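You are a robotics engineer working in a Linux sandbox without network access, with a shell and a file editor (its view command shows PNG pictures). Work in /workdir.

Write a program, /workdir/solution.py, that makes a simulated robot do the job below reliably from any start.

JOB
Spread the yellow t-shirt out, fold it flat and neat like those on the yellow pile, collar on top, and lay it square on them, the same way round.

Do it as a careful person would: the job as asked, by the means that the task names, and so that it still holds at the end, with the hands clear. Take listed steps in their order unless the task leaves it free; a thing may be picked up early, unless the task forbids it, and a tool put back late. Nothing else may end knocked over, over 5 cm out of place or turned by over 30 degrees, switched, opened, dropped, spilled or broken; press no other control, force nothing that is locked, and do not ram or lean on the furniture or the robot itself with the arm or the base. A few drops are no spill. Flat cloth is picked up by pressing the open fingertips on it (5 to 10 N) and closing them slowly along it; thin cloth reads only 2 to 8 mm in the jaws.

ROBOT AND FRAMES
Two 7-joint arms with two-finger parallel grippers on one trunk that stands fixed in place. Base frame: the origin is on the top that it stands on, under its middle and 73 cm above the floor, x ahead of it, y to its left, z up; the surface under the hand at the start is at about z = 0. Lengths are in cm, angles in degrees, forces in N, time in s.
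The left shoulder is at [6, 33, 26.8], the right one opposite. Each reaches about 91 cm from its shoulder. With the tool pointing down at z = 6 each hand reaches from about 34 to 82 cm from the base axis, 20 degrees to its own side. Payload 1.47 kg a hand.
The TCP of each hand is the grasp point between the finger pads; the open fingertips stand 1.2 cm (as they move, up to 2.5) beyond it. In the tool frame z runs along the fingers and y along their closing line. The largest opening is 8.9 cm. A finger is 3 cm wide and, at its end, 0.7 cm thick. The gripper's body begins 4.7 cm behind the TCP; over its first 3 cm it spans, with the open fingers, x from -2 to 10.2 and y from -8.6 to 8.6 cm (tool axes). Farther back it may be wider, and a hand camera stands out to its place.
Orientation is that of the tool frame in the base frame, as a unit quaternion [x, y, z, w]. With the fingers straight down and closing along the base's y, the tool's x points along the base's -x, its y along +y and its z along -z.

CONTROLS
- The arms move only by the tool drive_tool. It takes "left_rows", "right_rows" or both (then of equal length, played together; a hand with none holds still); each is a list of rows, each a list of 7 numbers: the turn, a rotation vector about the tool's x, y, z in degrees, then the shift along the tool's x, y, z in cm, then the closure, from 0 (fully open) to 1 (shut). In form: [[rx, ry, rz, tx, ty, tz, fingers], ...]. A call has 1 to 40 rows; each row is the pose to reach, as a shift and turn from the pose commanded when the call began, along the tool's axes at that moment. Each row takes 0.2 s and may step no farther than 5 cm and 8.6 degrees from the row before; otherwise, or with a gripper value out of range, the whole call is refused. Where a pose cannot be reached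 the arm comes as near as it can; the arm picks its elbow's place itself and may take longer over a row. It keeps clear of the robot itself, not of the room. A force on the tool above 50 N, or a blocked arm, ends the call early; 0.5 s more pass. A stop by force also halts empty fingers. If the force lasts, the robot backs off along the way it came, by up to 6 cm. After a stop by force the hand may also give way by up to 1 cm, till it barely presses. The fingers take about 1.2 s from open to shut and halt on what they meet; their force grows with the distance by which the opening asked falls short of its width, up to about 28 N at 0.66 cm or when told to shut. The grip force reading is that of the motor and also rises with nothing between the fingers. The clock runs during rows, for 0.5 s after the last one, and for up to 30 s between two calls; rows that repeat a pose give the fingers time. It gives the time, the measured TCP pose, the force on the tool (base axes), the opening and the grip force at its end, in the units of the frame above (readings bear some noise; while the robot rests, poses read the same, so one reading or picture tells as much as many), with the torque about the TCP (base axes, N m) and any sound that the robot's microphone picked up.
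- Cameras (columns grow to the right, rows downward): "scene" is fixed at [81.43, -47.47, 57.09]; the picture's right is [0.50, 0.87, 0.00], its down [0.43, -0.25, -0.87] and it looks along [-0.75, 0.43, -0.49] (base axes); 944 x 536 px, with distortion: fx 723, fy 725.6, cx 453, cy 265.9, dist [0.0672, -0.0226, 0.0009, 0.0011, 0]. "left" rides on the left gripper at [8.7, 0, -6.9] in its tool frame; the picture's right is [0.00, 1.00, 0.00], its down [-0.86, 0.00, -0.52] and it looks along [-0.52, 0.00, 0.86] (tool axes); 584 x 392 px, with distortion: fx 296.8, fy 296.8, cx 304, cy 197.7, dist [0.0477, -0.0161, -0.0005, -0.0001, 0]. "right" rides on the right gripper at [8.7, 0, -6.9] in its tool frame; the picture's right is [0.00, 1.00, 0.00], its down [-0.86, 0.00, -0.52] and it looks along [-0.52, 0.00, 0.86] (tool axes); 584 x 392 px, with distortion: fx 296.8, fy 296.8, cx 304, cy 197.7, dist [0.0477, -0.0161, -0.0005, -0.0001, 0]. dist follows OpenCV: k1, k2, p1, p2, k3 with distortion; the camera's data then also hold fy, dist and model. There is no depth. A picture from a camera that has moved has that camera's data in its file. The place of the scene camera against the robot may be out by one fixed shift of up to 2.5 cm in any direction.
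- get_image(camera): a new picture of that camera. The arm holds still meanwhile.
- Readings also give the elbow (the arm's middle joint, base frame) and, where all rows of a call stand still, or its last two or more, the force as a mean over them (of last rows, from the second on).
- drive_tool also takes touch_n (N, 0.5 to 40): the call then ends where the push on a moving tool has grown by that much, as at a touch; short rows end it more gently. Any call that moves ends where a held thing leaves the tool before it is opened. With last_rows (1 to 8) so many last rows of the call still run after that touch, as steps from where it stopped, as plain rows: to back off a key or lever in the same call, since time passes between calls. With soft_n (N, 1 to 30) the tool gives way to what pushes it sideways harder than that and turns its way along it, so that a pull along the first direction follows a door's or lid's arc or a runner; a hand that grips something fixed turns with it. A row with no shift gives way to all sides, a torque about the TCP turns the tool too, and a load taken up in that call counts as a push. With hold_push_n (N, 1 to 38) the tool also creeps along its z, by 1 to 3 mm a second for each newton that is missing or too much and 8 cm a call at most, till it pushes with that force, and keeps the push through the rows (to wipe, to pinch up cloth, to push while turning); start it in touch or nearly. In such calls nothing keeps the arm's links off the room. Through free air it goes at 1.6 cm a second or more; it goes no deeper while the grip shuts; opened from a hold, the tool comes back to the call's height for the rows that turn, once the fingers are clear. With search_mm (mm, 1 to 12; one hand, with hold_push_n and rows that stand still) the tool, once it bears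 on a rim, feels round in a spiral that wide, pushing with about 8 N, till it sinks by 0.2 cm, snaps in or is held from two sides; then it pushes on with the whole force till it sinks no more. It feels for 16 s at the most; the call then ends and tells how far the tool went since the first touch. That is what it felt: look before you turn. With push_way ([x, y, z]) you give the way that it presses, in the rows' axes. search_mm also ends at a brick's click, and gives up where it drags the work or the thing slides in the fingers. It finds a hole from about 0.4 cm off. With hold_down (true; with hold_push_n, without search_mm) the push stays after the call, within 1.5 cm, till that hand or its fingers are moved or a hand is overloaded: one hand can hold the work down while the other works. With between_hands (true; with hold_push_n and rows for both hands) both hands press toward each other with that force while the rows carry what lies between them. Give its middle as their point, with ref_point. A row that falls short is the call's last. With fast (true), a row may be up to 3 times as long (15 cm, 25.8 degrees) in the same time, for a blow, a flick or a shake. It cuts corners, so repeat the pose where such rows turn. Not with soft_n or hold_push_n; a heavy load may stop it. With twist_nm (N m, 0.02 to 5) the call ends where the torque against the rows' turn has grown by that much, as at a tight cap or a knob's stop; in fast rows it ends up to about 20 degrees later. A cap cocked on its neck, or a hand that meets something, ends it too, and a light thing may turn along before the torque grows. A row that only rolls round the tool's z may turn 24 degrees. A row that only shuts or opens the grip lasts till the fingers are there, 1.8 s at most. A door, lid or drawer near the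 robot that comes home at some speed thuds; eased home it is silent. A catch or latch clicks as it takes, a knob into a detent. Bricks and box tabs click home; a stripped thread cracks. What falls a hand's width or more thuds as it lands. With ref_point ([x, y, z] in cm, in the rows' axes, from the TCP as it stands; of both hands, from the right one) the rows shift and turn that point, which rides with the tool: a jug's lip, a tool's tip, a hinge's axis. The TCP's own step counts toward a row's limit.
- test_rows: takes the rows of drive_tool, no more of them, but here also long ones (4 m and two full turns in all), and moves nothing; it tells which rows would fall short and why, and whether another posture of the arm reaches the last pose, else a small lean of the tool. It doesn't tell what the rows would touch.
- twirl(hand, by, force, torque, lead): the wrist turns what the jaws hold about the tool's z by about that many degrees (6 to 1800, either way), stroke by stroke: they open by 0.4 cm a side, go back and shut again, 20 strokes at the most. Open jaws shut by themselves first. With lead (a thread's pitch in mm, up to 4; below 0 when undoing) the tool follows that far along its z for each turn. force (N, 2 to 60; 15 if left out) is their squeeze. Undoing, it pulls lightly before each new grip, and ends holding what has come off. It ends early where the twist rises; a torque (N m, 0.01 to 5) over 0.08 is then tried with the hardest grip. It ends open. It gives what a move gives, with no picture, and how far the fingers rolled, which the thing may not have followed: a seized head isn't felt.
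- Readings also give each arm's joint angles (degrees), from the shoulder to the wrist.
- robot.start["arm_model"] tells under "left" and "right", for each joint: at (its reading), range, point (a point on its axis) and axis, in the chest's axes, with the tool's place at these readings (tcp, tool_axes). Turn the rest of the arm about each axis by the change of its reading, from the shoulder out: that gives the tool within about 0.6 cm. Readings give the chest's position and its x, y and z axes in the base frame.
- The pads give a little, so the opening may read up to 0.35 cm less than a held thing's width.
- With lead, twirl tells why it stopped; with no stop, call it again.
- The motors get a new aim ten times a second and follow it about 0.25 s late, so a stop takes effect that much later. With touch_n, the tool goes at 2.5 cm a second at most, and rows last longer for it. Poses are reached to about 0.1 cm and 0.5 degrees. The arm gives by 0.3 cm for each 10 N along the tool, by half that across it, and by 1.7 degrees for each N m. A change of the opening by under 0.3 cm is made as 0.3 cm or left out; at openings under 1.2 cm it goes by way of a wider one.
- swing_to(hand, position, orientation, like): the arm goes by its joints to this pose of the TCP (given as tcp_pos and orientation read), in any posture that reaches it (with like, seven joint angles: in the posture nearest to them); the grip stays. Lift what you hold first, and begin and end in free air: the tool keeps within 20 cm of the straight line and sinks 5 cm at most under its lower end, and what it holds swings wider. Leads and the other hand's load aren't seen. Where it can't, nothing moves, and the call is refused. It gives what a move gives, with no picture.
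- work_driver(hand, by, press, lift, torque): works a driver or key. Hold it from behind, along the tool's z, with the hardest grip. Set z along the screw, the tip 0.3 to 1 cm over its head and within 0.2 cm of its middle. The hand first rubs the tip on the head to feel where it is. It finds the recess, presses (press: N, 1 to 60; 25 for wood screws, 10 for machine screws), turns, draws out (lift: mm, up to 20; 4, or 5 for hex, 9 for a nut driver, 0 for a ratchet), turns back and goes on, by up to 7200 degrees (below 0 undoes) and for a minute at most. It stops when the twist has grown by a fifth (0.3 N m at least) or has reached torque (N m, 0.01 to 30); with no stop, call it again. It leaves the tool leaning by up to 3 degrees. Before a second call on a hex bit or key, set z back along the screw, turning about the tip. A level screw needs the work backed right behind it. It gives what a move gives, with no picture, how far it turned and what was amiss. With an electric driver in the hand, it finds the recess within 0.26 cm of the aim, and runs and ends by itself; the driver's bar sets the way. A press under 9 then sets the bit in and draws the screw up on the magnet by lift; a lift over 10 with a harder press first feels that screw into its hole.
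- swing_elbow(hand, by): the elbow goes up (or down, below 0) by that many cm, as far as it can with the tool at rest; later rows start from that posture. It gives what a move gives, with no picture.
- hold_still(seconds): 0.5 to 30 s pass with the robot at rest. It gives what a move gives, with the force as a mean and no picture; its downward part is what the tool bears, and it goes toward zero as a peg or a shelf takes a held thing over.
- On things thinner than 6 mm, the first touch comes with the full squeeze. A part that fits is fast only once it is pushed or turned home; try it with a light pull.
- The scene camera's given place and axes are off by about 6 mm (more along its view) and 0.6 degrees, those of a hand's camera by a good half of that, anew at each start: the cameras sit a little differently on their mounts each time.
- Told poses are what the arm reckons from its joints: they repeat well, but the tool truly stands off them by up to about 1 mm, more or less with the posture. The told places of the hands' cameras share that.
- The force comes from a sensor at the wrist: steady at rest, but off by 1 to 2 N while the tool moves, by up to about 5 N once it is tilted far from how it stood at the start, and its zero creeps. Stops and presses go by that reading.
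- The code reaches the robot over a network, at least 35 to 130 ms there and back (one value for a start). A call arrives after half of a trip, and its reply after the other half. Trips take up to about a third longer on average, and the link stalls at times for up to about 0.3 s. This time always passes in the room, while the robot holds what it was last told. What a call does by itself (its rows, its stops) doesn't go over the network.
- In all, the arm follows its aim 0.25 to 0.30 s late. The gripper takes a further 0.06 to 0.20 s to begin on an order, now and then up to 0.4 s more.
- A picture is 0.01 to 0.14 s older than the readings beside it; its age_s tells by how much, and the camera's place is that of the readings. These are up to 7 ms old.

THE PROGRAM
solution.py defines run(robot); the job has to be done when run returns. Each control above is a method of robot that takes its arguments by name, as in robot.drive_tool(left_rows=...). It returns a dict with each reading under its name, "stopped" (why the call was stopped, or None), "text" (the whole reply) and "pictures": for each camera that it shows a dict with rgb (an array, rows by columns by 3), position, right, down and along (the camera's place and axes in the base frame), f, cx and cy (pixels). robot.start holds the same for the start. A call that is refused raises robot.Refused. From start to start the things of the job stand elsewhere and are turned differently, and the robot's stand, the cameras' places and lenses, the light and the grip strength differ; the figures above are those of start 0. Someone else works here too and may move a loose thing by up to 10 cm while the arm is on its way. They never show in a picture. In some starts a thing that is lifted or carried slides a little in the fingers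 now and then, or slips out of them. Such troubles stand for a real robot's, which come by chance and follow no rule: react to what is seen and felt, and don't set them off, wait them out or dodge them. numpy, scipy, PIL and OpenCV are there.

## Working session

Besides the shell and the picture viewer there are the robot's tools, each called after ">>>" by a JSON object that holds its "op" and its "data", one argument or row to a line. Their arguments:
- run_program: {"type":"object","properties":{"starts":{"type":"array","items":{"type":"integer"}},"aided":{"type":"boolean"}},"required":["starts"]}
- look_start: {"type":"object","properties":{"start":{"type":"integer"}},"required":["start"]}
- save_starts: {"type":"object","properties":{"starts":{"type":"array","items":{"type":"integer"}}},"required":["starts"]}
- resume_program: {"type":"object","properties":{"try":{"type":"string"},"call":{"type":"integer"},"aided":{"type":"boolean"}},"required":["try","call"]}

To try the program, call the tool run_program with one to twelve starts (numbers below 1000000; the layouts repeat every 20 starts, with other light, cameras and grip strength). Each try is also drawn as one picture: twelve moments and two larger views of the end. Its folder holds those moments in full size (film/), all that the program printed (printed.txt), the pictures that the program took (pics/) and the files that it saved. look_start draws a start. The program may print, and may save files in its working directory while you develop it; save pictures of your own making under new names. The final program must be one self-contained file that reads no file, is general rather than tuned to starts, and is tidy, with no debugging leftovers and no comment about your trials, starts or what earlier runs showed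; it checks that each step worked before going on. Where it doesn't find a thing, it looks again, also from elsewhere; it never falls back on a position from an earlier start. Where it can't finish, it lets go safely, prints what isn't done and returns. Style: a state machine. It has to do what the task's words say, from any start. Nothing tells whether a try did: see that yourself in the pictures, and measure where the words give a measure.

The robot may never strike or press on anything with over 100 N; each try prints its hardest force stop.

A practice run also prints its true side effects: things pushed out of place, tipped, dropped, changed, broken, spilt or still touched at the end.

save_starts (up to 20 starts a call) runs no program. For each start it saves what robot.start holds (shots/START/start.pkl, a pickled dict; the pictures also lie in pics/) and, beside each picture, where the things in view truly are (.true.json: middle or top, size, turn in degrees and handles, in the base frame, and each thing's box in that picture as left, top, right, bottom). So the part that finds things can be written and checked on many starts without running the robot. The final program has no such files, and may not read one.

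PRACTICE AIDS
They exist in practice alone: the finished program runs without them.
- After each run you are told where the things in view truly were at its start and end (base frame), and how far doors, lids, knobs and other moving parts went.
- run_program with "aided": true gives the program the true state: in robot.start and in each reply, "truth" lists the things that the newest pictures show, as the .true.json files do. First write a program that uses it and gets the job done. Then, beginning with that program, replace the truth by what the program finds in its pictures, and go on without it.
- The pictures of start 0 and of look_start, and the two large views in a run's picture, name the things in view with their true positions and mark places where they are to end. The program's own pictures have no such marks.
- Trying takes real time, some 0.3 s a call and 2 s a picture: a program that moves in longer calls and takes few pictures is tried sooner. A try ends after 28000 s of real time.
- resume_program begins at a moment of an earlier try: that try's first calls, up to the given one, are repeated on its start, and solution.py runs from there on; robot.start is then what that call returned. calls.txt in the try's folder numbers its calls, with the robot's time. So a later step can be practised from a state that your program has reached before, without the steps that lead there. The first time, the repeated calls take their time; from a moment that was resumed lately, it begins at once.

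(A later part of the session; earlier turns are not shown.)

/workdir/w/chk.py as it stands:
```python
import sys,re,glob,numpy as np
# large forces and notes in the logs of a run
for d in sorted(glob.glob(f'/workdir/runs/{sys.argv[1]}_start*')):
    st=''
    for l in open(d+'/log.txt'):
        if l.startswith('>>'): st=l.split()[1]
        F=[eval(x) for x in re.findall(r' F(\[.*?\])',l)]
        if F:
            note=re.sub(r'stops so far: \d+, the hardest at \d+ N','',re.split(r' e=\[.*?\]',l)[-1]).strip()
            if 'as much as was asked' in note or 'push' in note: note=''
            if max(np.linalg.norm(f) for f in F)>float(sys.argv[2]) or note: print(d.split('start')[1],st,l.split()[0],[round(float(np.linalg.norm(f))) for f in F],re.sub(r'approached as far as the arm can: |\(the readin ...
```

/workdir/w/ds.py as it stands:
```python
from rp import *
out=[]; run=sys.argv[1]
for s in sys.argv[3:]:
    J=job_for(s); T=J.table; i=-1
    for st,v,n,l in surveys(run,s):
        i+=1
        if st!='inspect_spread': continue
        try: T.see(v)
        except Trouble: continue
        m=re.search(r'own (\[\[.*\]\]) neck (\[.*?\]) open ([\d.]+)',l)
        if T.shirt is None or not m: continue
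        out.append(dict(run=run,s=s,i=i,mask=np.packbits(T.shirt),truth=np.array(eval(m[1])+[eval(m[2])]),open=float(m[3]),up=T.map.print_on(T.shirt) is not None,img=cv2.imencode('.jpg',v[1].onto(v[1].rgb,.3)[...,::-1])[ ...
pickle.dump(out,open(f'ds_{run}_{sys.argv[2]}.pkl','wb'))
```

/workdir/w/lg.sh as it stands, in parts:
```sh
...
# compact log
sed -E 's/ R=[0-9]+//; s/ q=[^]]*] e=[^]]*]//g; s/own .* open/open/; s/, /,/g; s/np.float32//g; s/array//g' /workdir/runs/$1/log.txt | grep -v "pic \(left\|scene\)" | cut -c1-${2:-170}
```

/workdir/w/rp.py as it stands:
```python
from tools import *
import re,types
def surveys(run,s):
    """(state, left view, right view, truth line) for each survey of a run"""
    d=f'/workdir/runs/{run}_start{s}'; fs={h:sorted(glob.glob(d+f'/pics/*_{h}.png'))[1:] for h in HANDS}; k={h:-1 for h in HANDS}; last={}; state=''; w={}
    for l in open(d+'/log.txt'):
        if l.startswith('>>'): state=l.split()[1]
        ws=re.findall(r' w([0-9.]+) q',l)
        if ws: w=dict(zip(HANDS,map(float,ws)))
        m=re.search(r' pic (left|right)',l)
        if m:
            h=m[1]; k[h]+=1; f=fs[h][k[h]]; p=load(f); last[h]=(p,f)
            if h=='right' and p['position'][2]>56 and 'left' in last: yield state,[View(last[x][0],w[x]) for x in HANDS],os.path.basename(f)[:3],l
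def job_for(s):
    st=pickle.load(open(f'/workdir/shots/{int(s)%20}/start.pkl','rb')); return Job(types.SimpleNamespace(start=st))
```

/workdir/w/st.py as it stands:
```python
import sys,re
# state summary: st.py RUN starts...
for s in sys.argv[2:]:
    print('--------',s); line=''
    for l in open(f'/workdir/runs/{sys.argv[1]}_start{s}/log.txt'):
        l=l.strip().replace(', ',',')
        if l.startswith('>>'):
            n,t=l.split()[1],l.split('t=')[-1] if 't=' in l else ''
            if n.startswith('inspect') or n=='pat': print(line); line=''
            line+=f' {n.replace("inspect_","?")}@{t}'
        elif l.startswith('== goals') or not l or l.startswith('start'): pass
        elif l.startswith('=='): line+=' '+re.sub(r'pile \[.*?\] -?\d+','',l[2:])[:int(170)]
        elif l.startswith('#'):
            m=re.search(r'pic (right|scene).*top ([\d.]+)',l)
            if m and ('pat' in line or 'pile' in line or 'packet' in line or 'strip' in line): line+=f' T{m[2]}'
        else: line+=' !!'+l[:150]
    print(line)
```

```bash
cat /tmp/bash_jobs.1000/7afb0a2ee603/stdout /tmp/bash_jobs.1000/7afb0a2ee603/stderr | cut -c1-420; cd /workdir; python3 w/st.py 024 1 3 4 7 8 13 14 15 | sed -E 's/!!tips \[.*\)\]//' | cut -c1-200
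```

```text
0 | 1:0.69 edge S1h2 | 2:0.72 tips N4S7 | 3:0.72 tips N3S6 | 4:0.56u tips s2H2 | 5:0.87u edge S1h3 | 6:1.01 fold_sides 
1 | 1:0.64 edge S2h0 | 2:0.75 edge S8h2 | 3:0.75 edge S8h2 | 4:0.68 tips S6h1 | 5:0.74u edge S1h6 | 6:0.90 edge s2H1 | 7:0.92 edge s2H1 | 11:0.29 draw_out  | 12:0.54u tips N6s2 | 13:0.80u edge S4h2 | 14:0.92 edge S1h2 | 15:0.99 fold_sides 
3 | 1:0.60 edge S1h2 | 2:0.81 edge S0h3 | 3:0.90 edge s1H5 | 4:0.95 edge s1H3 | 5:0.96 edge s1H3
4 | 1:0.70 edge S2h2 | 2:0.77 edge H1h2 | 3:0.78 edge s5H3 | 4:0.78u edge S2h2 | 5:0.97 fold_sides 
7 | 1:0.65 edge S2h1 | 2:0.73 edge H3s1 | 3:0.70 tips H2h6 | 4:0.85u edge s2H1 | 5:0.97u edge S1h3 | 6:0.98 fold_sides 
8 | 1:0.75 edge S2h1 | 2:0.95 edge s2H2 | 3:0.96 edge s2H1 | 7:0.26 draw_out  | 8:0.45 tips s1H1 | 9:0.62 tips s1H0 | 10:0.65 tips S1h1 | 11:0.69 edge s2H1 | 12:0.80u edge h2H1 | 13:0.80u edge h2H1 | 14:0.99 fold_sides 
9 | 1:0.68 edge S2h2 | 2:0.79 edge s4H2 | 3:0.95u edge S2h1 | 4:0.99 fold_sides 
11 | 1:0.73 edge S2h2 | 2:0.95 edge s0H2 | 3:0.96 edge s1H3 | 4:0.96 edge s1H2
12 | 1:0.68 edge S1h1 | 2:0.77 edge S7h2 | 3:0.68 tips N1H1 | 4:0.49 tips N2H2 | 5:0.50 edge S1h2 | 6:0.44 tips N3H2 | 7:0.75u edge S1h11 | 8:0.70 tips N4H2 | 9:0.65 edge S2h2 | 10:0.77 edge N4S2 | 11:0.80 edge S1h2 | 12:0.96 edge s1H2
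14 | 1:0.70 edge S1h2 | 2:0.74 edge H1s0 | 3:0.89 edge H2h6 | 4:0.83u edge s1H2 | 5:0.97u edge S3h2 | 6:0.99 fold_sides 
15 | 1:0.67 edge S2h1 | 2:0.82 edge S1h2 | 3:0.97 edge s1H2 | 5:0.52u tips h2S2 | 6:0.92u tips h2S1 | 7:0.77 edge H7h2 | 8:0.75u edge S1h3 | 9:0.99 edge s1H7 | 10:1.01 edge s1H5 | 12:0.50 tips N4h2 | 13:0.72 edge S10h2 | 14:0.82 edge S9h1
17 | 1:0.69 edge S3h0 | 2:0.80 edge S8h2 | 3:0.70 tips N3H2 | 4:0.46 tips N2H2 | 5:0.57 tips s2N6 | 6:0.82 edge s1H5 | 7:0.91u edge S2h3 | 8:0.99 fold_sides 
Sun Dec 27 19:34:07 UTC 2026

real	19m3.744s
user	17m20.618s
sys	0m38.190s
-------- 1

 ?spread@0  area 0.19   draw_out@5 trail_out@22 trail_out@47 lay_diagonal@68
 ?spread@86  area 0.68   take_tips@91 lay_out@118
 ?spread@133  area 0.79  !!fit [36.9 -5.7] -167 share 0.46 up False flaw [0.1,2.9] foldable False take_edge@138 lay_out@160
 ?spread@176  area 0.7   take_tips@178 lay_out@201
 ?spread@216  area 0.59   take_tips@221 draw_out@221 trail_out@249 lay_diagonal@266
 ?spread@282  area 0.55   take_tips@284 lay_out@310
 ?spread@325  area 0.67   take_tips@330 lay_out@355
 ?spread@369  area 0.5   take_tips@370 draw_out@370 trail_out@399 trail_out@423 lay_diagonal@443
 ?spread@459  area 0.48   take_tips@461 lay_out@487
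 ?spread@502  area 0.82  !!fit [39.3 -6.4] -48 share 0.59 up True flaw [3.7,0.7] foldable False take_edge@506 lay_out@526
 ?spread@544  area 0.73  !!fit [ 42.3 -20.3] 87 share 0.44 up True flaw [3.5,2.7] foldable False take_edge@556 !!Setback: the cloth's edge is not where it should be recover@556
 ?spread@569  area 0.74  !!fit [ 42.4 -20.3] 87 share 0.44 up True flaw [3.5,2.8] foldable False take_edge@571 !!Setback: the cloth's edge is not where it should be recover@571
 ?spread@584  area 0.74  !!fit [ 42.3 -20.3] 87 share 0.44 up True flaw [3.5,2.7] foldable False take_edge@586 !!Setback: the cloth's edge is not where it should be recover@586
 ?spread@598  area 0.73  !!fit [ 42.3 -20.3] 87 share 0.45 up True flaw [3.5,2.9] foldable False take_edge@599 !!Setback: the cloth's edge is not where it should be recover@599
 ?spread@611  area 0.74  !!fit [ 42.3 -20.3] 87 share 0.44 up True flaw [3.5,2.6] foldable False take_edge@613 !!Setback: the cloth's edge is not where it should be recover@613
 ?spread@625  area 0.73  !!fit [ 42.5 -20.2] 87 share 0.45 up True flaw [3.5,2.8] foldable False take_edge@626 !!Setback: the cloth's edge is not where it should be recover@626
 ?spread@637  area 0.73  !!fit [ 42.4 -20.3] 87 share 0.45 up True flaw [3.5,2.7] foldable False take_edge@639 !!Setback: the cloth's edge is not where it should be recover@639
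 ?spread@651  area 0.73  !!fit [ 43.2 -20.4] 88 share 0.41 up True flaw [3.5,2.4] foldable False take_edge@653 !!Setback: the cloth's edge is not where it should be recover@653
 ?spread@664  area 0.7   take_tips@666 give_up@684 !!Not done: the t-shirt is not spread out.
-------- 3

 ?spread@0  area 0.21   draw_out@5 trail_out@24 trail_out@49 lay_diagonal@72
 ?spread@90  area 0.7   take_tips@94 lay_out@120
 ?spread@135  area 0.78  !!fit [38.8 -9.8] -167 share 0.39 up False flaw [0.4,2.7] foldable False take_edge@142 lay_out@165
 ?spread@181  area 0.69   take_tips@184 lay_out@211
 ?spread@225  area 0.44   take_tips@231 draw_out@231 trail_out@257 lay_diagonal@277
 ?spread@295  area 0.67   take_tips@298 lay_out@318
 ?spread@333  area 0.76  !!fit [ 37.  -17.1] 178 share 0.32 up True flaw [1.9,1.6] foldable False take_edge@338 lay_out@363
 ?spread@380  area 0.96  !!fit [ 40. -12.] 111 share 0.74 up False flaw [0.4,0.4] foldable True fold_sides@382
 ?strip@422 T3.4  fit [ 41.  -12.7] 108 share 0.94 excess [0.0,0.0,0.0,0.0] lack [0.0,0.0,0.0] w [18.3 18.6 18.6 17.8]  turn_strip@426
 ?strip@445 T2.9  fit [40.5 -5.8] 171 share 0.98 excess [0.0,0.0,0.0,0.0] lack [0.0,0.0,0.0] w [18.4 18.7 19.  17.8]  fold_in_half@451
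 ?packet@478 T3.8  fit [50.6 -7.4] -7 share 0.84 excess [2.0625,0.25,0.0,0.0] lack [0.0,0.0,0.0] w [19.7 18.8 18.6]  stack@483
 ?pile@521 T7.7  fit [28.3 19.2] -2 share 0.8 excess [2.6875,0.0,0.0,0.0] lack [0.0,0.0,0.0] w [19.6 19.4 19.2] 
 pat@ T7.7 T7.7 T7.7 T7.7 T7.5 T7.5 T7.4 T7.4 T7.2 T7.2 T7.2 T7.2 !!Done: the folded t-shirt lies on the pile.
-------- 4

 ?spread@0  area 0.22   draw_out@5 trail_out@25 trail_out@54 lay_diagonal@72
 ?spread@89  area 0.68   take_tips@96 lay_out@123
 ?spread@138  area 0.79  !!fit [ 34.7 -10.9] -170 share 0.41 up False flaw [0.4,2.2] foldable False take_edge@144 lay_out@177
 ?spread@194  area 0.71   take_tips@199 lay_out@223
 ?spread@239  area 0.81  !!fit [ 39.4 -10.8] 108 share 0.6 up False flaw [0.2,0.3] foldable True take_edge@243 lay_out@263
 ?spread@279  area 0.85  !!fit [ 37.7 -13.1] 108 share 0.64 up False flaw [0.2,0.4] foldable True take_edge@285 lay_out@308
 ?spread@324  area 0.95  !!fit [ 38.2 -13.7] 107 share 0.74 up False flaw [0.3,0.4] foldable True fold_sides@331
 ?strip@369 T3.0  fit [ 40.5 -13.5] 100 share 0.85 excess [0.0,0.0,0.0,0.0] lack [7.5,1.0,0.0625] w [18.7 18.7 17.9 17.4]  turn_strip@372
 ?strip@391 T3.1  fit [37.2 -7.3] 171 share 0.85 excess [0.0,0.0,0.0,0.0] lack [12.0625,3.8125,1.375] w [18.8 18.6 18.6 17.8]  fold_in_half@400
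 ?packet@424 T6.3  fit [51.3 -9.2] -10 share 0.66 excess [0.4375,0.0,0.0,0.0] lack [0.6875,0.0,0.0] w [19.2 19.2 19.5]  stack@430
 ?pile@465 T9.3  fit [21.1 16.6] -8 share 0.67 excess [14.875,1.875,0.0,0.0] lack [0.0,0.0,0.0] w [19.6 19.8 21.5] 
 pat@ T9.3 T9.3 T9.3 T9.3 T9.3 T9.3 T9.3 T8.6 T8.6 T8.6 T8.6 T8.6 !!Not done: the t-shirt does not lie square on the pile.
-------- 7

 ?spread@0  area 0.2   draw_out@6 trail_out@25 trail_out@49 lay_diagonal@73
 ?spread@91  area 0.65   take_tips@97 lay_out@122
 ?spread@137  area 0.69   take_tips@139 lay_out@163
 ?spread@178  area 0.72  !!fit [39.5 -5.3] 25 share 0.36 up True flaw [2.8,1.1] foldable False take_edge@180 lay_out@201
 ?spread@217  area 0.77  !!fit [34.  -7.1] 117 share 0.38 up True flaw [2.4,0.6] foldable True take_edge@221 lay_out@248
 ?spread@264  area 0.91  !!fit [ 41.2 -10.3] 94 share 0.61 up False flaw [1.2,1.0] foldable True take_edge@266 lay_out@290
 ?spread@304  area 0.96  !!fit [42.6 -7.9] 97 share 0.78 up False flaw [0.3,0.7] foldable True fold_sides@306
 ?strip@341 T2.8  fit [42.1 -8.7] 97 share 0.62 excess [0.0,0.0,0.0,0.0] lack [0.125,0.0,0.0] w [16.2 16.3 16.9 16.7]  turn_strip@344
 ?strip@363 T2.8  fit [40.3 -4.7] 171 share 0.78 excess [0.0,0.0,0.0,0.0] lack [0.0,0.0,0.0] w [16.6 16.8 17.5 17.3]  fold_in_half@369
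 ?packet@393 T4.1  fit [50.3 -6.3] -8 share 0.96 excess [0.125,0.0,0.0,0.0] lack [0.0,0.0,0.0] w [17.6 17.6 17.3]  stack@397
 ?pile@430 T8.1  fit [28.6 26.6] 4 share 0.96 excess [0.125,0.0,0.0,0.0] lack [0.0,0.0,0.0] w [18.  17.9 18.2] 
 pat@ T8.1 T8.1 T8.0 T7.9 T7.5 T7.5 T7.5 T7.5 T7.2 T7.2 T7.2 T7.2 !!Done: the folded t-shirt lies on the pile.
-------- 8

 ?spread@0  area 0.21   draw_out@6 trail_out@23 trail_out@48 lay_diagonal@71
 ?spread@91  area 0.67   take_tips@97 lay_out@120
 ?spread@136  area 0.83  !!fit [ 41.6 -18.1] 100 share 0.47 up False flaw [1.3,1.9] foldable True take_edge@139 lay_out@167
 ?spread@183  area 0.93  !!fit [ 40.6 -16.9] 99 share 0.7 up False flaw [0.3,1.0] foldable True take_edge@187 lay_out@212
 ?spread@225  area 0.94  !!fit [ 41.1 -16.9] 98 share 0.78 up False flaw [0.3,0.8] foldable True fold_sides@229
 ?strip@268 T3.7  fit [ 42.7 -16.7] 91 share 0.88 excess [0.0,0.0,0.0,0.0] lack [0.1875,0.0,0.0] w [17.1 17.9 17.6 16.7]  turn_strip@271
 ?strip@290 T3.5  fit [ 44.4 -10.8] 171 share 0.87 excess [0.0,0.0,0.0,0.0] lack [3.0625,0.0,0.0] w [17.4 18.1 18.4 17.3]  fold_in_half@301
 ?packet@328 T4.4  fit [ 57.3 -12.5] -14 share 0.86 excess [0.0,0.0,0.0,0.0] lack [0.125,0.0,0.0] w [18.5 18.2 17.7]  stack@333 !!Setback: a move was cut short: out of reach recover@345
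 ?spread@346  area 0.25   draw_out@351 trail_out@366 trail_out@392 lay_diagonal@411
 ?spread@428  area 0.45   take_tips@433 lay_out@456
 ?spread@472  area 0.49   take_tips@474 lay_out@496
 ?spread@512  area 0.73  !!fit [ 38.  -21.5] -145 share 0.37 up False flaw [2.4,0.5] foldable False take_edge@514 lay_out@538
 ?spread@554  area 0.9  !!fit [ 41.5 -17. ] 96 share 0.63 up True flaw [0.1,0.9] foldable True take_edge@559 lay_out@584
 ?spread@600  area 0.95  !!fit [ 41.1 -16.7] 98 share 0.74 up False flaw [0.3,1.0] foldable True fold_sides@603
 ?strip@640 T3.1  fit [ 40.5 -17.3] 98 share 0.74 excess [0.0,0.0,0.0,0.0] lack [0.8125,0.0,0.0] w [15.9 16.5 17.4 18.1]  turn_strip@642
 ?strip@659 T2.7  fit [ 44.1 -10.5] 172 share 0.79 excess [0.3125,0.0,0.0,0.0] lack [1.25,0.0,0.0] w [16.1 16.8 17.6 18. ]  fold_in_half@666 give_up@693 !!Not done: the folded t-shirt is not on the pi
-------- 13

 ?spread@0  area 0.21   draw_out@5 trail_out@24 trail_out@54 lay_diagonal@77
 ?spread@96  area 0.69   take_tips@102 lay_out@126
 ?spread@141  area 0.74  !!fit [43.3 -8.1] -121 share 0.37 up False flaw [2.8,5.0] foldable False take_edge@143 lay_out@170
 ?spread@188  area 0.84  !!fit [ 41.2 -21.4] -73 share 0.51 up False flaw [1.4,1.6] foldable False take_edge@197 lay_out@221
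 ?spread@237  area 0.83  !!fit [ 46.6 -14.5] 14 share 0.41 up True flaw [1.8,0.5] foldable False take_edge@241 lay_out@262
 ?spread@276  area 0.95  !!fit [ 42.4 -14.8] 98 share 0.79 up True flaw [0.2,0.4] foldable True take_edge@280 lay_out@308
 ?spread@324  area 1.01  !!fit [ 42.4 -15.4] 96 share 0.95 up False flaw [0.3,0.2] foldable True fold_sides@327
 ?strip@373 T2.5  fit [ 41.9 -16.2] 97 share 0.98 excess [0.0,0.0,0.0,0.0] lack [0.0,0.0,0.0] w [18.  18.  18.  17.5]  turn_strip@377
 ?strip@398 T2.5  fit [40.2 -4.4] 180 share 0.98 excess [0.0,0.0,0.0,0.0] lack [0.0,0.0,0.0] w [17.9 17.9 18.2 17.7]  fold_in_half@408 !!Setback: a move was cut short: stopped in row 4 (left hand): th
 ?spread@428  area 0.51   take_tips@433 draw_out@433 trail_out@464 lay_diagonal@482
 ?spread@500  area 0.51   take_tips@503 lay_out@526
 ?spread@543  area 0.78  !!fit [ 42.4 -10. ] -49 share 0.41 up False flaw [3.3,0.8] foldable False take_edge@552 lay_out@570
 ?spread@588  area 0.81  !!fit [ 40.7 -18.3] 86 share 0.52 up False flaw [2.7,2.8] foldable False take_edge@599 lay_out@622
 ?spread@636  area 0.83  !!fit [ 40.2 -19.8] 85 share 0.52 up False flaw [2.7,2.5] foldable False take_edge@643 lay_out@665 give_up@680 !!Not done: the t-shirt is not spread out.
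-------- 14

 ?spread@0  area 0.21   draw_out@4 trail_out@23 trail_out@48 lay_diagonal@71
 ?spread@91  area 0.77  !!fit [53.6 -8.8] 126 share 0.49 up False flaw [1.2,4.7] foldable False take_edge@96 lay_out@126
 ?spread@142  area 0.96  !!fit [40.6  0.4] 92 share 0.74 up False flaw [0.2,1.2] foldable True take_edge@145 lay_out@165
 ?spread@179  area 0.96  !!fit [40.5  2.1] 93 share 0.77 up False flaw [0.3,1.3] foldable True take_edge@181 lay_out@205
 ?spread@219  area 0.97  !!fit [40.7  2.4] 93 share 0.79 up False flaw [0.4,1.1] foldable True fold_sides@221
 ?strip@258 T2.8  fit [41.2  2.3] 93 share 0.85 excess [0.0,0.0,0.0,0.0] lack [4.0,0.0,0.0] w [17.7 18.6 16.9 15.6]  turn_strip@260
 ?strip@281 T2.8  fit [39.5 -4.6] 173 share 0.89 excess [0.0,0.0,0.0,0.0] lack [1.0625,0.0,0.0] w [17.8 18.3 17.7 17.3]  fold_in_half@288
 ?packet@312 T3.5  fit [48.7 -5.7] -7 share 0.78 excess [7.6875,3.75,1.0,0.0] lack [0.0,0.0,0.0] w [18.5 18.1 17.5]  stack@317
 ?pile@353 T8.7  fit [29.8 37.7] -7 share 0.51 excess [25.375,14.0625,6.125,2.1875] lack [0.0,0.0,0.0] w [20.8 19.6 19.6] 
 pat@ T8.7 T8.7 T8.5 T8.2 T7.2 T7.2 T7.2 T7.1 T7.0 T7.0 T7.0 T7.0 !!Not done: the t-shirt does not lie square on the pile.
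-------- 15

 ?spread@0  area 0.21   draw_out@5 trail_out@24 trail_out@48 lay_diagonal@68
 ?spread@87  area 0.68   take_tips@91 lay_out@114
 ?spread@129  area 0.74  !!fit [36.8 -2.4] 166 share 0.34 up False flaw [2.0,1.8] foldable False take_edge@131 lay_out@161
 ?spread@176  area 0.66   take_tips@179 lay_out@204
 ?spread@220  area 0.69   take_tips@222 draw_out@222 trail_out@253 trail_out@278 lay_diagonal@298 !!Setback: the left hand holds no cloth recover@306 trail_out@323 lay_diagonal@339
 ?spread@358  area 0.53   take_tips@361 lay_out@389
 ?spread@404  area 0.72  !!fit [36.  -1.2] -167 share 0.41 up False flaw [1.3,2.3] foldable False take_edge@409 lay_out@431
 ?spread@448  area 0.8  !!fit [39.2  1.5] 104 share 0.48 up True flaw [1.2,1.4] foldable True take_edge@450 lay_out@474
 ?spread@491  area 0.98  !!fit [43.8 -2.8] 89 share 0.83 up False flaw [0.4,1.0] foldable True take_edge@493 lay_out@513
 ?spread@527  area 1.01  !!fit [44.2 -3.2] 93 share 0.9 up False flaw [0.2,0.6] foldable True fold_sides@530
 ?strip@573 T2.8  fit [43.6 -3.2] 93 share 0.95 excess [0.0,0.0,0.0,0.0] lack [0.0625,0.0,0.0] w [17.6 17.9 17.9 16.7]  turn_strip@576
 ?strip@594 T2.7  fit [40.3 -5.2] 171 share 0.97 excess [0.0,0.0,0.0,0.0] lack [0.0,0.0,0.0] w [17.4 18.1 18.8 17.8]  fold_in_half@601
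 ?packet@624 T4.6  fit [53.1 -6.7] -12 share 0.91 excess [0.0,0.0,0.0,0.0] lack [0.0,0.0,0.0] w [18.8 18.3 17. ]  stack@630
 ?pile@663 T8.0  fit [30.9 33.2] -3 share 0.78 excess [1.6875,0.0,0.0,0.0] lack [0.0,0.0,0.0] w [19.2 18.7 18.8] 
 pat@ T8.0 T8.0 T7.9 T7.8 T7.6 T7.6 T7.6 T7.6 T7.5 T7.5 T7.5 T7.5 !!Done: the folded t-shirt lies on the pile.
```

```bash
cd /workdir; python3 w/chk.py 024 22 | cut -c1-220; n=$(grep -n 'fold_in_half' runs/024_start13/log.txt | head -1 | cut -d: -f1); sed -n "$n,+14p" runs/024_start13/log.txt | sed -E 's/ e=\[[^]]*\]//g; s/ R=[0-9]+//; s/, /,/g' | cut -c1-400; cd w; BOX=8,74,-46,24 W=330 python3 sq.py 024 6 1:9,10,11 13:10,11,12,13 4:4,5,6 8:2,3 3:7,8 7:4,5 15:8,9
```

```text
13 fold_in_half #158 [0, 1] stopped in row 4 (left hand): the held thing left the tool; the commanded pose is now the measured one
15 lay_diagonal #113 [1, 1] stopped in row 21 (left hand): the held thing left the tool; the commanded pose is now the measured one
4 pat #207 [1, 0] left hand out of reach, row 5 (row 5: joint 4, 7 at its end (1 is at the shoulder); short by 0.8 cm and 0.0 de
8 stack #135 [0, 0] left hand out of reach, row 1 (row 1: the arm is stretched; short by 0.6 cm and 1.0 degrees)
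>> fold_in_half t=408
  #153 drive5 t=414.4 |l [19.99,2.72,15.3] F[0.1,0.2,0.1] w4.19 q=[-14,-82,68,147,65,88,106] |r [21.21,-11.4,15.26] F[0.9,0.1,0.2] w4.15 q=[34,-45,26,165,16,54,135]
  #154 swing0 t=417.4 |l [20.01,2.75,15.37] F[0.0,0.2,0.2] w4.19 q=[54,-23,15,153,0,47,158] |r [21.21,-11.4,15.27] F[0.8,0.1,0.1] w4.15 q=[34,-45,26,165,16,54,135]
  #155 drive2 t=418.4 |l [20.24,2.65,5.85] F[-0.1,0.4,0.2] w4.19 q=[48,-7,19,158,-8,27,165] |r [21.24,-11.34,5.94] F[0.9,-0.5,-0.1] w4.15 q=[31,-26,35,172,19,28,137]
  #156 drive3 t=419.7 |l [20.28,2.58,2.63] F[-0.4,1.9,5.8] w4.19 q=[46,0,20,158,-17,19,171] |r [21.29,-11.27,2.63] F[-0.9,-2.5,9.0] w4.25 q=[24,-15,41,173,14,16,140]
  #157 drive1 t=425.4 |l [20.43,2.38,2.83] F[0.0,-0.1,9.0] w0.84 q=[46,0,20,158,-17,19,171] |r [21.45,-11.0,2.8] F[2.6,-0.9,10.5] w0.59 q=[24,-15,41,173,14,16,141]
  #158 drive21 t=426.6 |l [22.83,2.56,8.42] F[-0.1,-0.1,0.4] w0.0 q=[45,-8,16,152,4,36,148] |r [23.88,-11.29,8.2] F[0.6,-0.3,0.1] w0.4 q=[26,-23,28,164,18,39,127] stopped in row 4 (left hand): the held thing left the tool; the commanded pose is now the measured one
Setback: a move was cut short: stopped in row 4 (left hand): the held thing left the tool; the commanded pose is now the measured one
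>> recover t=427
  #159 drive1 t=428.3 |l [22.85,2.58,8.4] F[-0.1,0.1,0.2] w4.0 q=[45,-8,16,152,4,36,148] |r [23.88,-11.27,8.19] F[0.6,-0.3,0.1] w4.0 q=[26,-23,28,164,18,38,127]
>> inspect_spread t=428
  #160 drive2 t=429.3 |l [22.83,2.62,14.99] F[0.0,0.0,0.3] w4.0 q=[45,-18,16,148,7,50,146] |r [23.87,-11.27,15.04] F[0.6,-0.3,1.0] w4.0 q=[26,-35,24,159,17,55,126]
  #161 drive5 t=431.3 |l [31.21,23.91,55.53] F[0.0,-0.2,-0.2] w8.87 q=[60,-48,-7,108,-30,99,44] |r [27.24,-7.81,55.51] F[1.6,0.7,0.0] w8.87 q=[42,-32,16,98,-17,94,52]
  #162 swing0 t=433.4 |l [31.22,23.87,55.55] F[-0.2,0.1,0.3] w8.87 q=[-3,-51,12,110,6,89,8] |r [27.27,-7.82,55.52] F[1.6,0.7,-0.1] w8.87 q=[42,-32,16,98,-17,94,53]
  #163 pic left own [[60.1,-3.4,1.0],[60.1,-8.3,0.7],[27.5,1.4,1.6],[26.6,-11.6,0.6]] neck [19.9,-5.4,0.2] open 0.49 top 2.6
```

View /workdir/w/m.png

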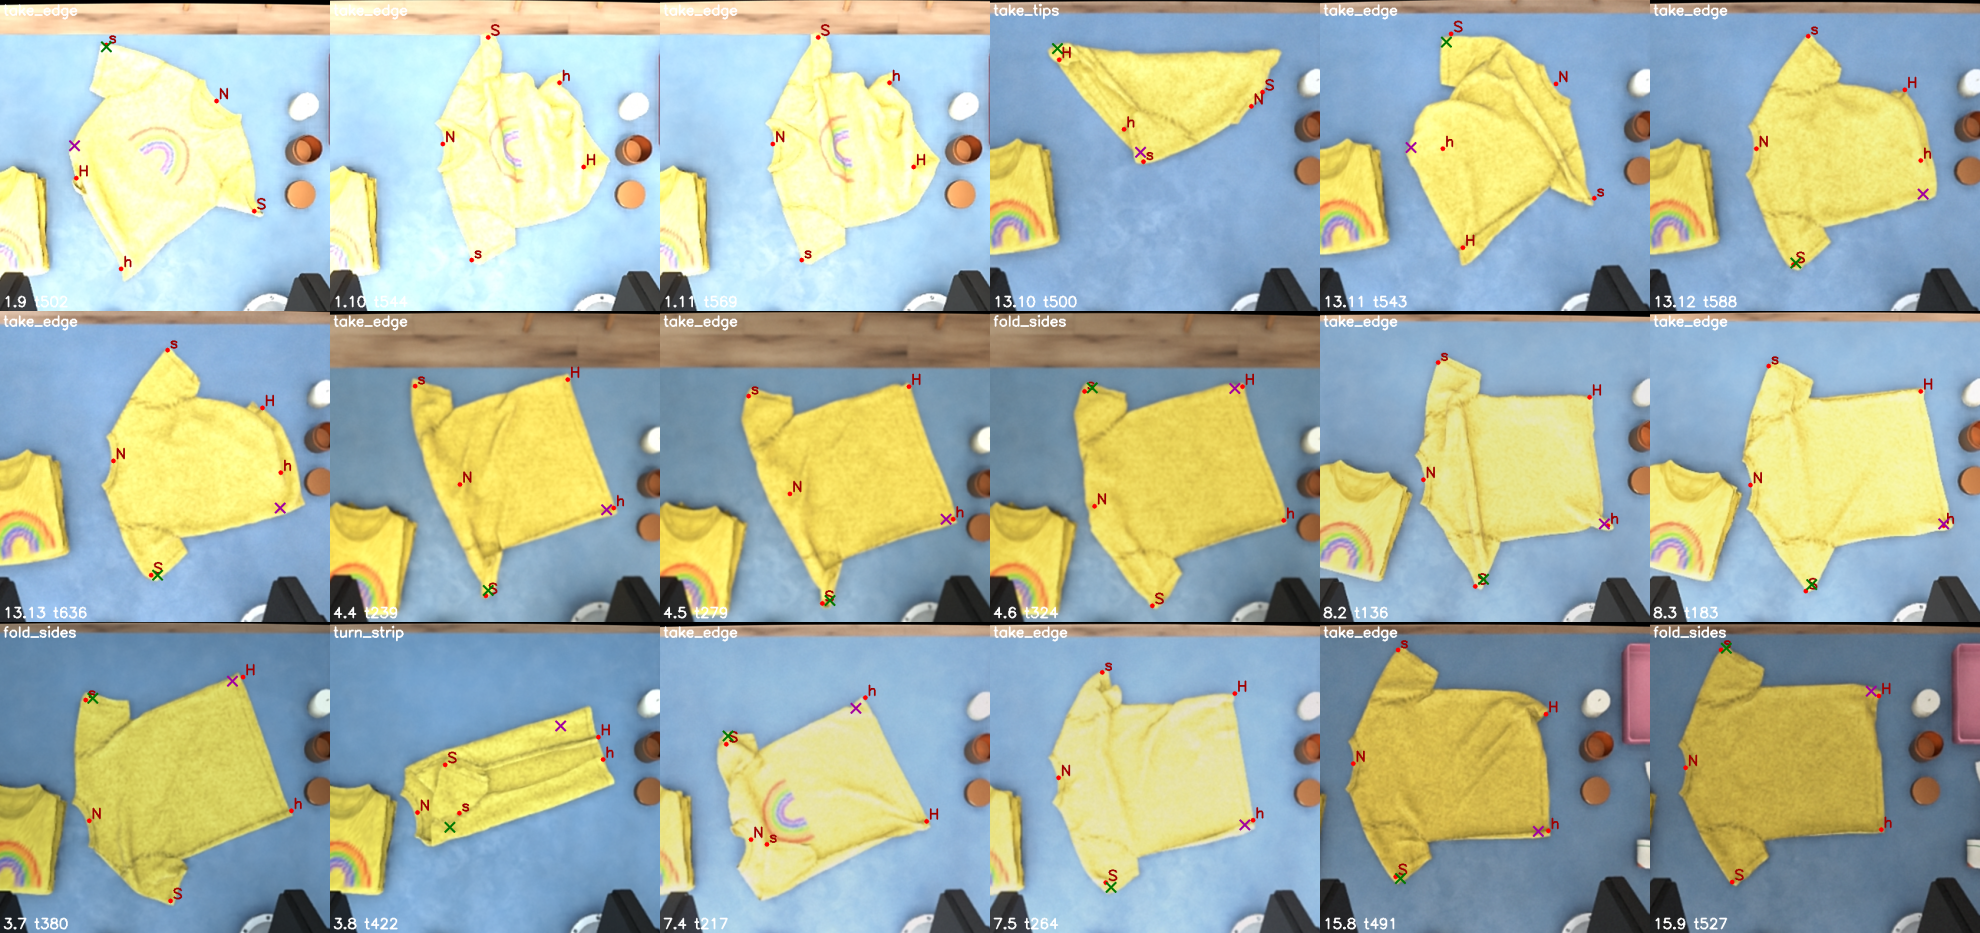

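```bash
cd /workdir; tail -5 solution.py; cd w; (python3 ds.py 024 a 1 3 4 7 8 13 14 15 > ds024.out 2>&1 &) ; sleep 1
```

```text
    J.pat_flat()
    try: J.inspect_pile()
    except Trouble as e: print('TROUBLE',e)
    print('square',J.lies_square([H.view('left')]))
_run=_dry
```

>>> {"op": "run_program", "data": {
  "starts": [4,8,13,14,15,1],
  "aided": true
}}

```text
start 4: the program ran to its end; ended at 48 s after 27 calls; force stops 0; side effects: none; picture: runs/025_start4/film.png
truly, at the start (base frame, cm): yellow t-shirt middle [27.0, -12.8, 2.8], its own corners (two of the hem, then the upper outer ends) [[23.3, -16.4, 0.2], [24.5, -10.4, 0.2], [20.4, -9.0, 1.0], [29.5, -19.3, 0.1]], the middle of its top edge [32.5, -10.0, 1.5], 20% lying open; gift candle middle [46.0, -44.0, 1.8], turned -90.0 degrees; gift candle tin middle [37.0, -44.0, 2.3], turned -90.0 degrees; candle tin lid middle [28.0, -44.0, 0.7], turned -90.0 degrees; pink gift tray middle [48.0, -62.5, 1.5], turned -90.0 degrees; folded yellow t-shirt middle [22.7, 15.5, 3.1], turned -101.0 degrees; folded yellow t-shirt middle [22.3, 14.4, 1.0], turned -104.0 degrees; leaf cloth middle [18.4, -61.2, 2.1], its own corners [[8.5, -60.0, 1.0], [17.3, -57.9, 0.1], [33.9, -54.9, 1.0], [18.4, -72.2, 0.2]], 28% lying open
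truly, at the end (base frame, cm): yellow t-shirt middle [27.0, -12.8, 2.8], its own corners (two of the hem, then the upper outer ends) [[23.3, -16.4, 0.2], [24.5, -10.4, 0.2], [20.4, -9.0, 1.0], [29.5, -19.3, 0.1]], the middle of its top edge [32.5, -10.0, 1.5], 20% lying open; gift candle tin middle [37.0, -44.0, 2.3], turned -90.0 degrees; gift candle middle [46.0, -44.0, 1.8], turned -90.0 degrees; candle tin lid middle [28.0, -44.0, 0.7], turned -90.0 degrees; pink gift tray middle [48.0, -62.5, 1.5], turned -90.0 degrees; leaf cloth middle [18.4, -61.2, 2.1], its own corners [[8.5, -60.0, 1.0], [17.3, -57.9, 0.1], [33.9, -54.9, 1.0], [18.4, -72.2, 0.2]], 28% lying open

start 8: the program ran to its end; ended at 44 s after 25 calls; force stops 0; side effects: none; picture: runs/025_start8/film.png
truly, at the start (base frame, cm): yellow t-shirt middle [33.3, -17.4, 2.8], its own corners (two of the hem, then the upper outer ends) [[29.4, -20.8, 0.2], [30.9, -14.8, 0.2], [26.9, -13.2, 1.0], [35.4, -24.0, 0.1]], the middle of its top edge [39.0, -14.9, 1.5], 20% lying open; gift candle tin middle [47.0, -44.0, 2.3], turned -90.0 degrees; candle tin lid middle [38.0, -44.0, 0.7], turned -90.0 degrees; gift candle middle [56.0, -44.0, 1.8], turned -90.0 degrees; leaf cloth middle [28.4, -61.2, 2.1], its own corners [[18.4, -60.0, 1.0], [27.3, -57.9, 0.1], [43.9, -54.9, 1.0], [28.4, -72.2, 0.2]], 28% lying open; folded yellow t-shirt middle [29.9, 16.4, 3.1], turned -105.0 degrees; pink gift tray middle [58.0, -62.5, 1.5], turned -90.0 degrees; folded yellow t-shirt middle [29.5, 15.6, 1.0], turned -107.0 degrees
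truly, at the end (base frame, cm): yellow t-shirt middle [33.3, -17.4, 2.8], its own corners (two of the hem, then the upper outer ends) [[29.4, -20.8, 0.2], [30.9, -14.8, 0.2], [26.9, -13.2, 1.0], [35.4, -24.0, 0.1]], the middle of its top edge [39.0, -14.9, 1.5], 20% lying open; candle tin lid middle [38.0, -44.0, 0.7], turned -90.0 degrees; leaf cloth middle [28.4, -61.2, 2.1], its own corners [[18.4, -60.0, 1.0], [27.3, -57.9, 0.1], [43.9, -54.9, 1.0], [28.4, -72.2, 0.2]], 28% lying open; gift candle tin middle [47.0, -44.0, 2.3], turned -90.0 degrees; gift candle middle [56.0, -44.0, 1.8], turned -90.0 degrees

start 13: the program ran to its end; ended at 45 s after 25 calls; force stops 0; side effects: none; picture: runs/025_start13/film.png
truly, at the start (base frame, cm): yellow t-shirt middle [29.7, -20.8, 2.8], its own corners (two of the hem, then the upper outer ends) [[25.5, -23.8, 0.2], [27.5, -18.0, 0.2], [23.6, -16.0, 1.0], [31.2, -27.5, 0.1]], the middle of its top edge [35.5, -18.7, 1.5], 20% lying open; candle tin lid middle [38.0, -44.0, 0.7], turned -90.0 degrees; gift candle tin middle [47.0, -44.0, 2.3], turned -90.0 degrees; folded yellow t-shirt middle [32.8, 19.3, 3.1], turned -79.0 degrees; gift candle middle [56.0, -44.0, 1.8], turned -90.0 degrees; folded yellow t-shirt middle [33.0, 19.1, 1.0], turned -82.0 degrees; leaf cloth middle [28.4, -61.2, 2.1], its own corners [[18.5, -60.0, 1.0], [27.3, -57.9, 0.1], [43.9, -54.9, 1.0], [28.4, -72.2, 0.2]], 28% lying open
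truly, at the end (base frame, cm): yellow t-shirt middle [29.7, -20.8, 2.8], its own corners (two of the hem, then the upper outer ends) [[25.5, -23.8, 0.2], [27.5, -18.0, 0.2], [23.6, -16.0, 1.0], [31.2, -27.5, 0.1]], the middle of its top edge [35.5, -18.7, 1.5], 20% lying open; candle tin lid middle [38.0, -44.0, 0.7], turned -90.0 degrees; leaf cloth middle [28.4, -61.2, 2.1], its own corners [[18.5, -60.0, 1.0], [27.3, -57.9, 0.1], [43.9, -54.9, 1.0], [28.4, -72.2, 0.2]], 28% lying open; gift candle tin middle [47.0, -44.0, 2.3], turned -90.0 degrees; gift candle middle [56.0, -44.0, 1.8], turned -90.0 degrees

start 14: the program ran to its end; ended at 48 s after 26 calls; force stops 0; side effects: none; picture: runs/025_start14/film.png
truly, at the start (base frame, cm): yellow t-shirt middle [30.4, -2.8, 2.8], its own corners (two of the hem, then the upper outer ends) [[26.2, -5.7, 0.2], [28.4, 0.1, 0.2], [24.6, 2.2, 1.0], [31.8, -9.5, 0.1]], the middle of its top edge [36.4, -0.9, 1.6], 20% lying open; folded yellow t-shirt middle [29.4, 37.8, 3.1], turned -90.0 degrees; candle tin lid middle [38.0, -34.0, 0.7], turned -90.0 degrees; folded yellow t-shirt middle [29.3, 36.9, 1.0], turned -93.0 degrees; gift candle tin middle [47.0, -34.0, 2.3], turned -90.0 degrees; gift candle middle [56.0, -34.0, 1.8], turned -90.0 degrees
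truly, at the end (base frame, cm): yellow t-shirt middle [30.4, -2.8, 2.8], its own corners (two of the hem, then the upper outer ends) [[26.2, -5.7, 0.2], [28.4, 0.1, 0.2], [24.6, 2.2, 1.0], [31.8, -9.5, 0.1]], the middle of its top edge [36.4, -0.9, 1.6], 20% lying open; leaf cloth middle [28.4, -51.2, 2.1], its own corners [[18.5, -50.0, 1.0], [27.3, -47.9, 0.1], [43.9, -44.9, 1.0], [28.4, -62.2, 0.2]], 28% lying open; candle tin lid middle [38.0, -34.0, 0.7], turned -90.0 degrees; gift candle tin middle [47.0, -34.0, 2.3], turned -90.0 degrees; pink gift tray middle [58.0, -52.5, 1.5], turned -90.0 degrees; gift candle middle [56.0, -34.0, 1.8], turned -90.0 degrees

start 15: the program ran to its end; ended at 48 s after 28 calls; force stops 0; side effects: none; picture: runs/025_start15/film.png
truly, at the start (base frame, cm): yellow t-shirt middle [31.3, -9.6, 2.8], its own corners (two of the hem, then the upper outer ends) [[27.2, -12.6, 0.2], [29.2, -6.8, 0.2], [25.4, -4.7, 1.0], [32.8, -16.3, 0.1]], the middle of its top edge [37.3, -7.6, 1.5], 20% lying open; candle tin lid middle [38.0, -34.0, 0.7], turned -90.0 degrees; gift candle tin middle [47.0, -34.0, 2.3], turned -90.0 degrees; gift candle middle [56.0, -34.0, 1.8], turned -90.0 degrees; leaf cloth middle [28.4, -51.2, 2.1], its own corners [[18.5, -50.0, 1.0], [27.3, -47.9, 0.1], [43.9, -44.9, 1.0], [28.4, -62.2, 0.2]], 28% lying open; folded yellow t-shirt middle [30.2, 33.3, 3.1], turned -94.0 degrees; folded yellow t-shirt middle [30.0, 32.1, 1.0], turned -96.0 degrees
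truly, at the end (base frame, cm): yellow t-shirt middle [31.3, -9.6, 2.8], its own corners (two of the hem, then the upper outer ends) [[27.2, -12.6, 0.2], [29.2, -6.8, 0.2], [25.4, -4.7, 1.0], [32.8, -16.3, 0.1]], the middle of its top edge [37.3, -7.6, 1.5], 20% lying open; leaf cloth middle [28.4, -51.2, 2.1], its own corners [[18.5, -50.0, 1.0], [27.3, -47.9, 0.1], [43.9, -44.9, 1.0], [28.4, -62.2, 0.2]], 28% lying open; candle tin lid middle [38.0, -34.0, 0.7], turned -90.0 degrees; gift candle tin middle [47.0, -34.0, 2.3], turned -90.0 degrees; pink gift tray middle [58.0, -52.5, 1.5], turned -90.0 degrees; gift candle middle [56.0, -34.0, 1.8], turned -90.0 degrees

start 1: the program ran to its end; ended at 39 s after 26 calls; force stops 0; side effects: none; picture: runs/025_start1/film.png
truly, at the start (base frame, cm): yellow t-shirt middle [32.7, -11.2, 2.8], its own corners (two of the hem, then the upper outer ends) [[29.2, -15.0, 0.2], [30.1, -8.9, 0.2], [25.9, -7.7, 1.0], [35.5, -17.6, 0.1]], the middle of its top edge [38.1, -8.1, 1.5], 20% lying open; gift candle tin middle [42.0, -39.0, 2.3], turned -90.0 degrees; gift candle middle [51.0, -39.0, 1.8], turned -90.0 degrees; candle tin lid middle [33.0, -39.0, 0.7], turned -90.0 degrees; pink gift tray middle [53.0, -57.5, 1.5], turned -90.0 degrees; leaf cloth middle [23.4, -56.2, 2.1], its own corners [[13.5, -55.0, 1.0], [22.3, -52.9, 0.1], [38.9, -49.9, 1.0], [23.4, -67.2, 0.2]], 28% lying open; folded yellow t-shirt middle [27.1, 23.4, 3.1], turned -83.0 degrees; folded yellow t-shirt middle [27.3, 23.0, 1.0], turned -85.0 degrees
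truly, at the end (base frame, cm): yellow t-shirt middle [32.7, -11.2, 2.8], its own corners (two of the hem, then the upper outer ends) [[29.2, -15.0, 0.2], [30.1, -8.9, 0.2], [25.9, -7.7, 1.0], [35.5, -17.6, 0.1]], the middle of its top edge [38.1, -8.1, 1.5], 20% lying open; leaf cloth middle [23.4, -56.2, 2.1], its own corners [[13.5, -55.0, 1.0], [22.3, -52.9, 0.1], [38.9, -49.9, 1.0], [23.4, -67.2, 0.2]], 28% lying open; gift candle tin middle [42.0, -39.0, 2.3], turned -90.0 degrees; candle tin lid middle [33.0, -39.0, 0.7], turned -90.0 degrees; gift candle middle [51.0, -39.0, 1.8], turned -90.0 degrees; pink gift tray middle [53.0, -57.5, 1.5], turned -90.0 degrees
```

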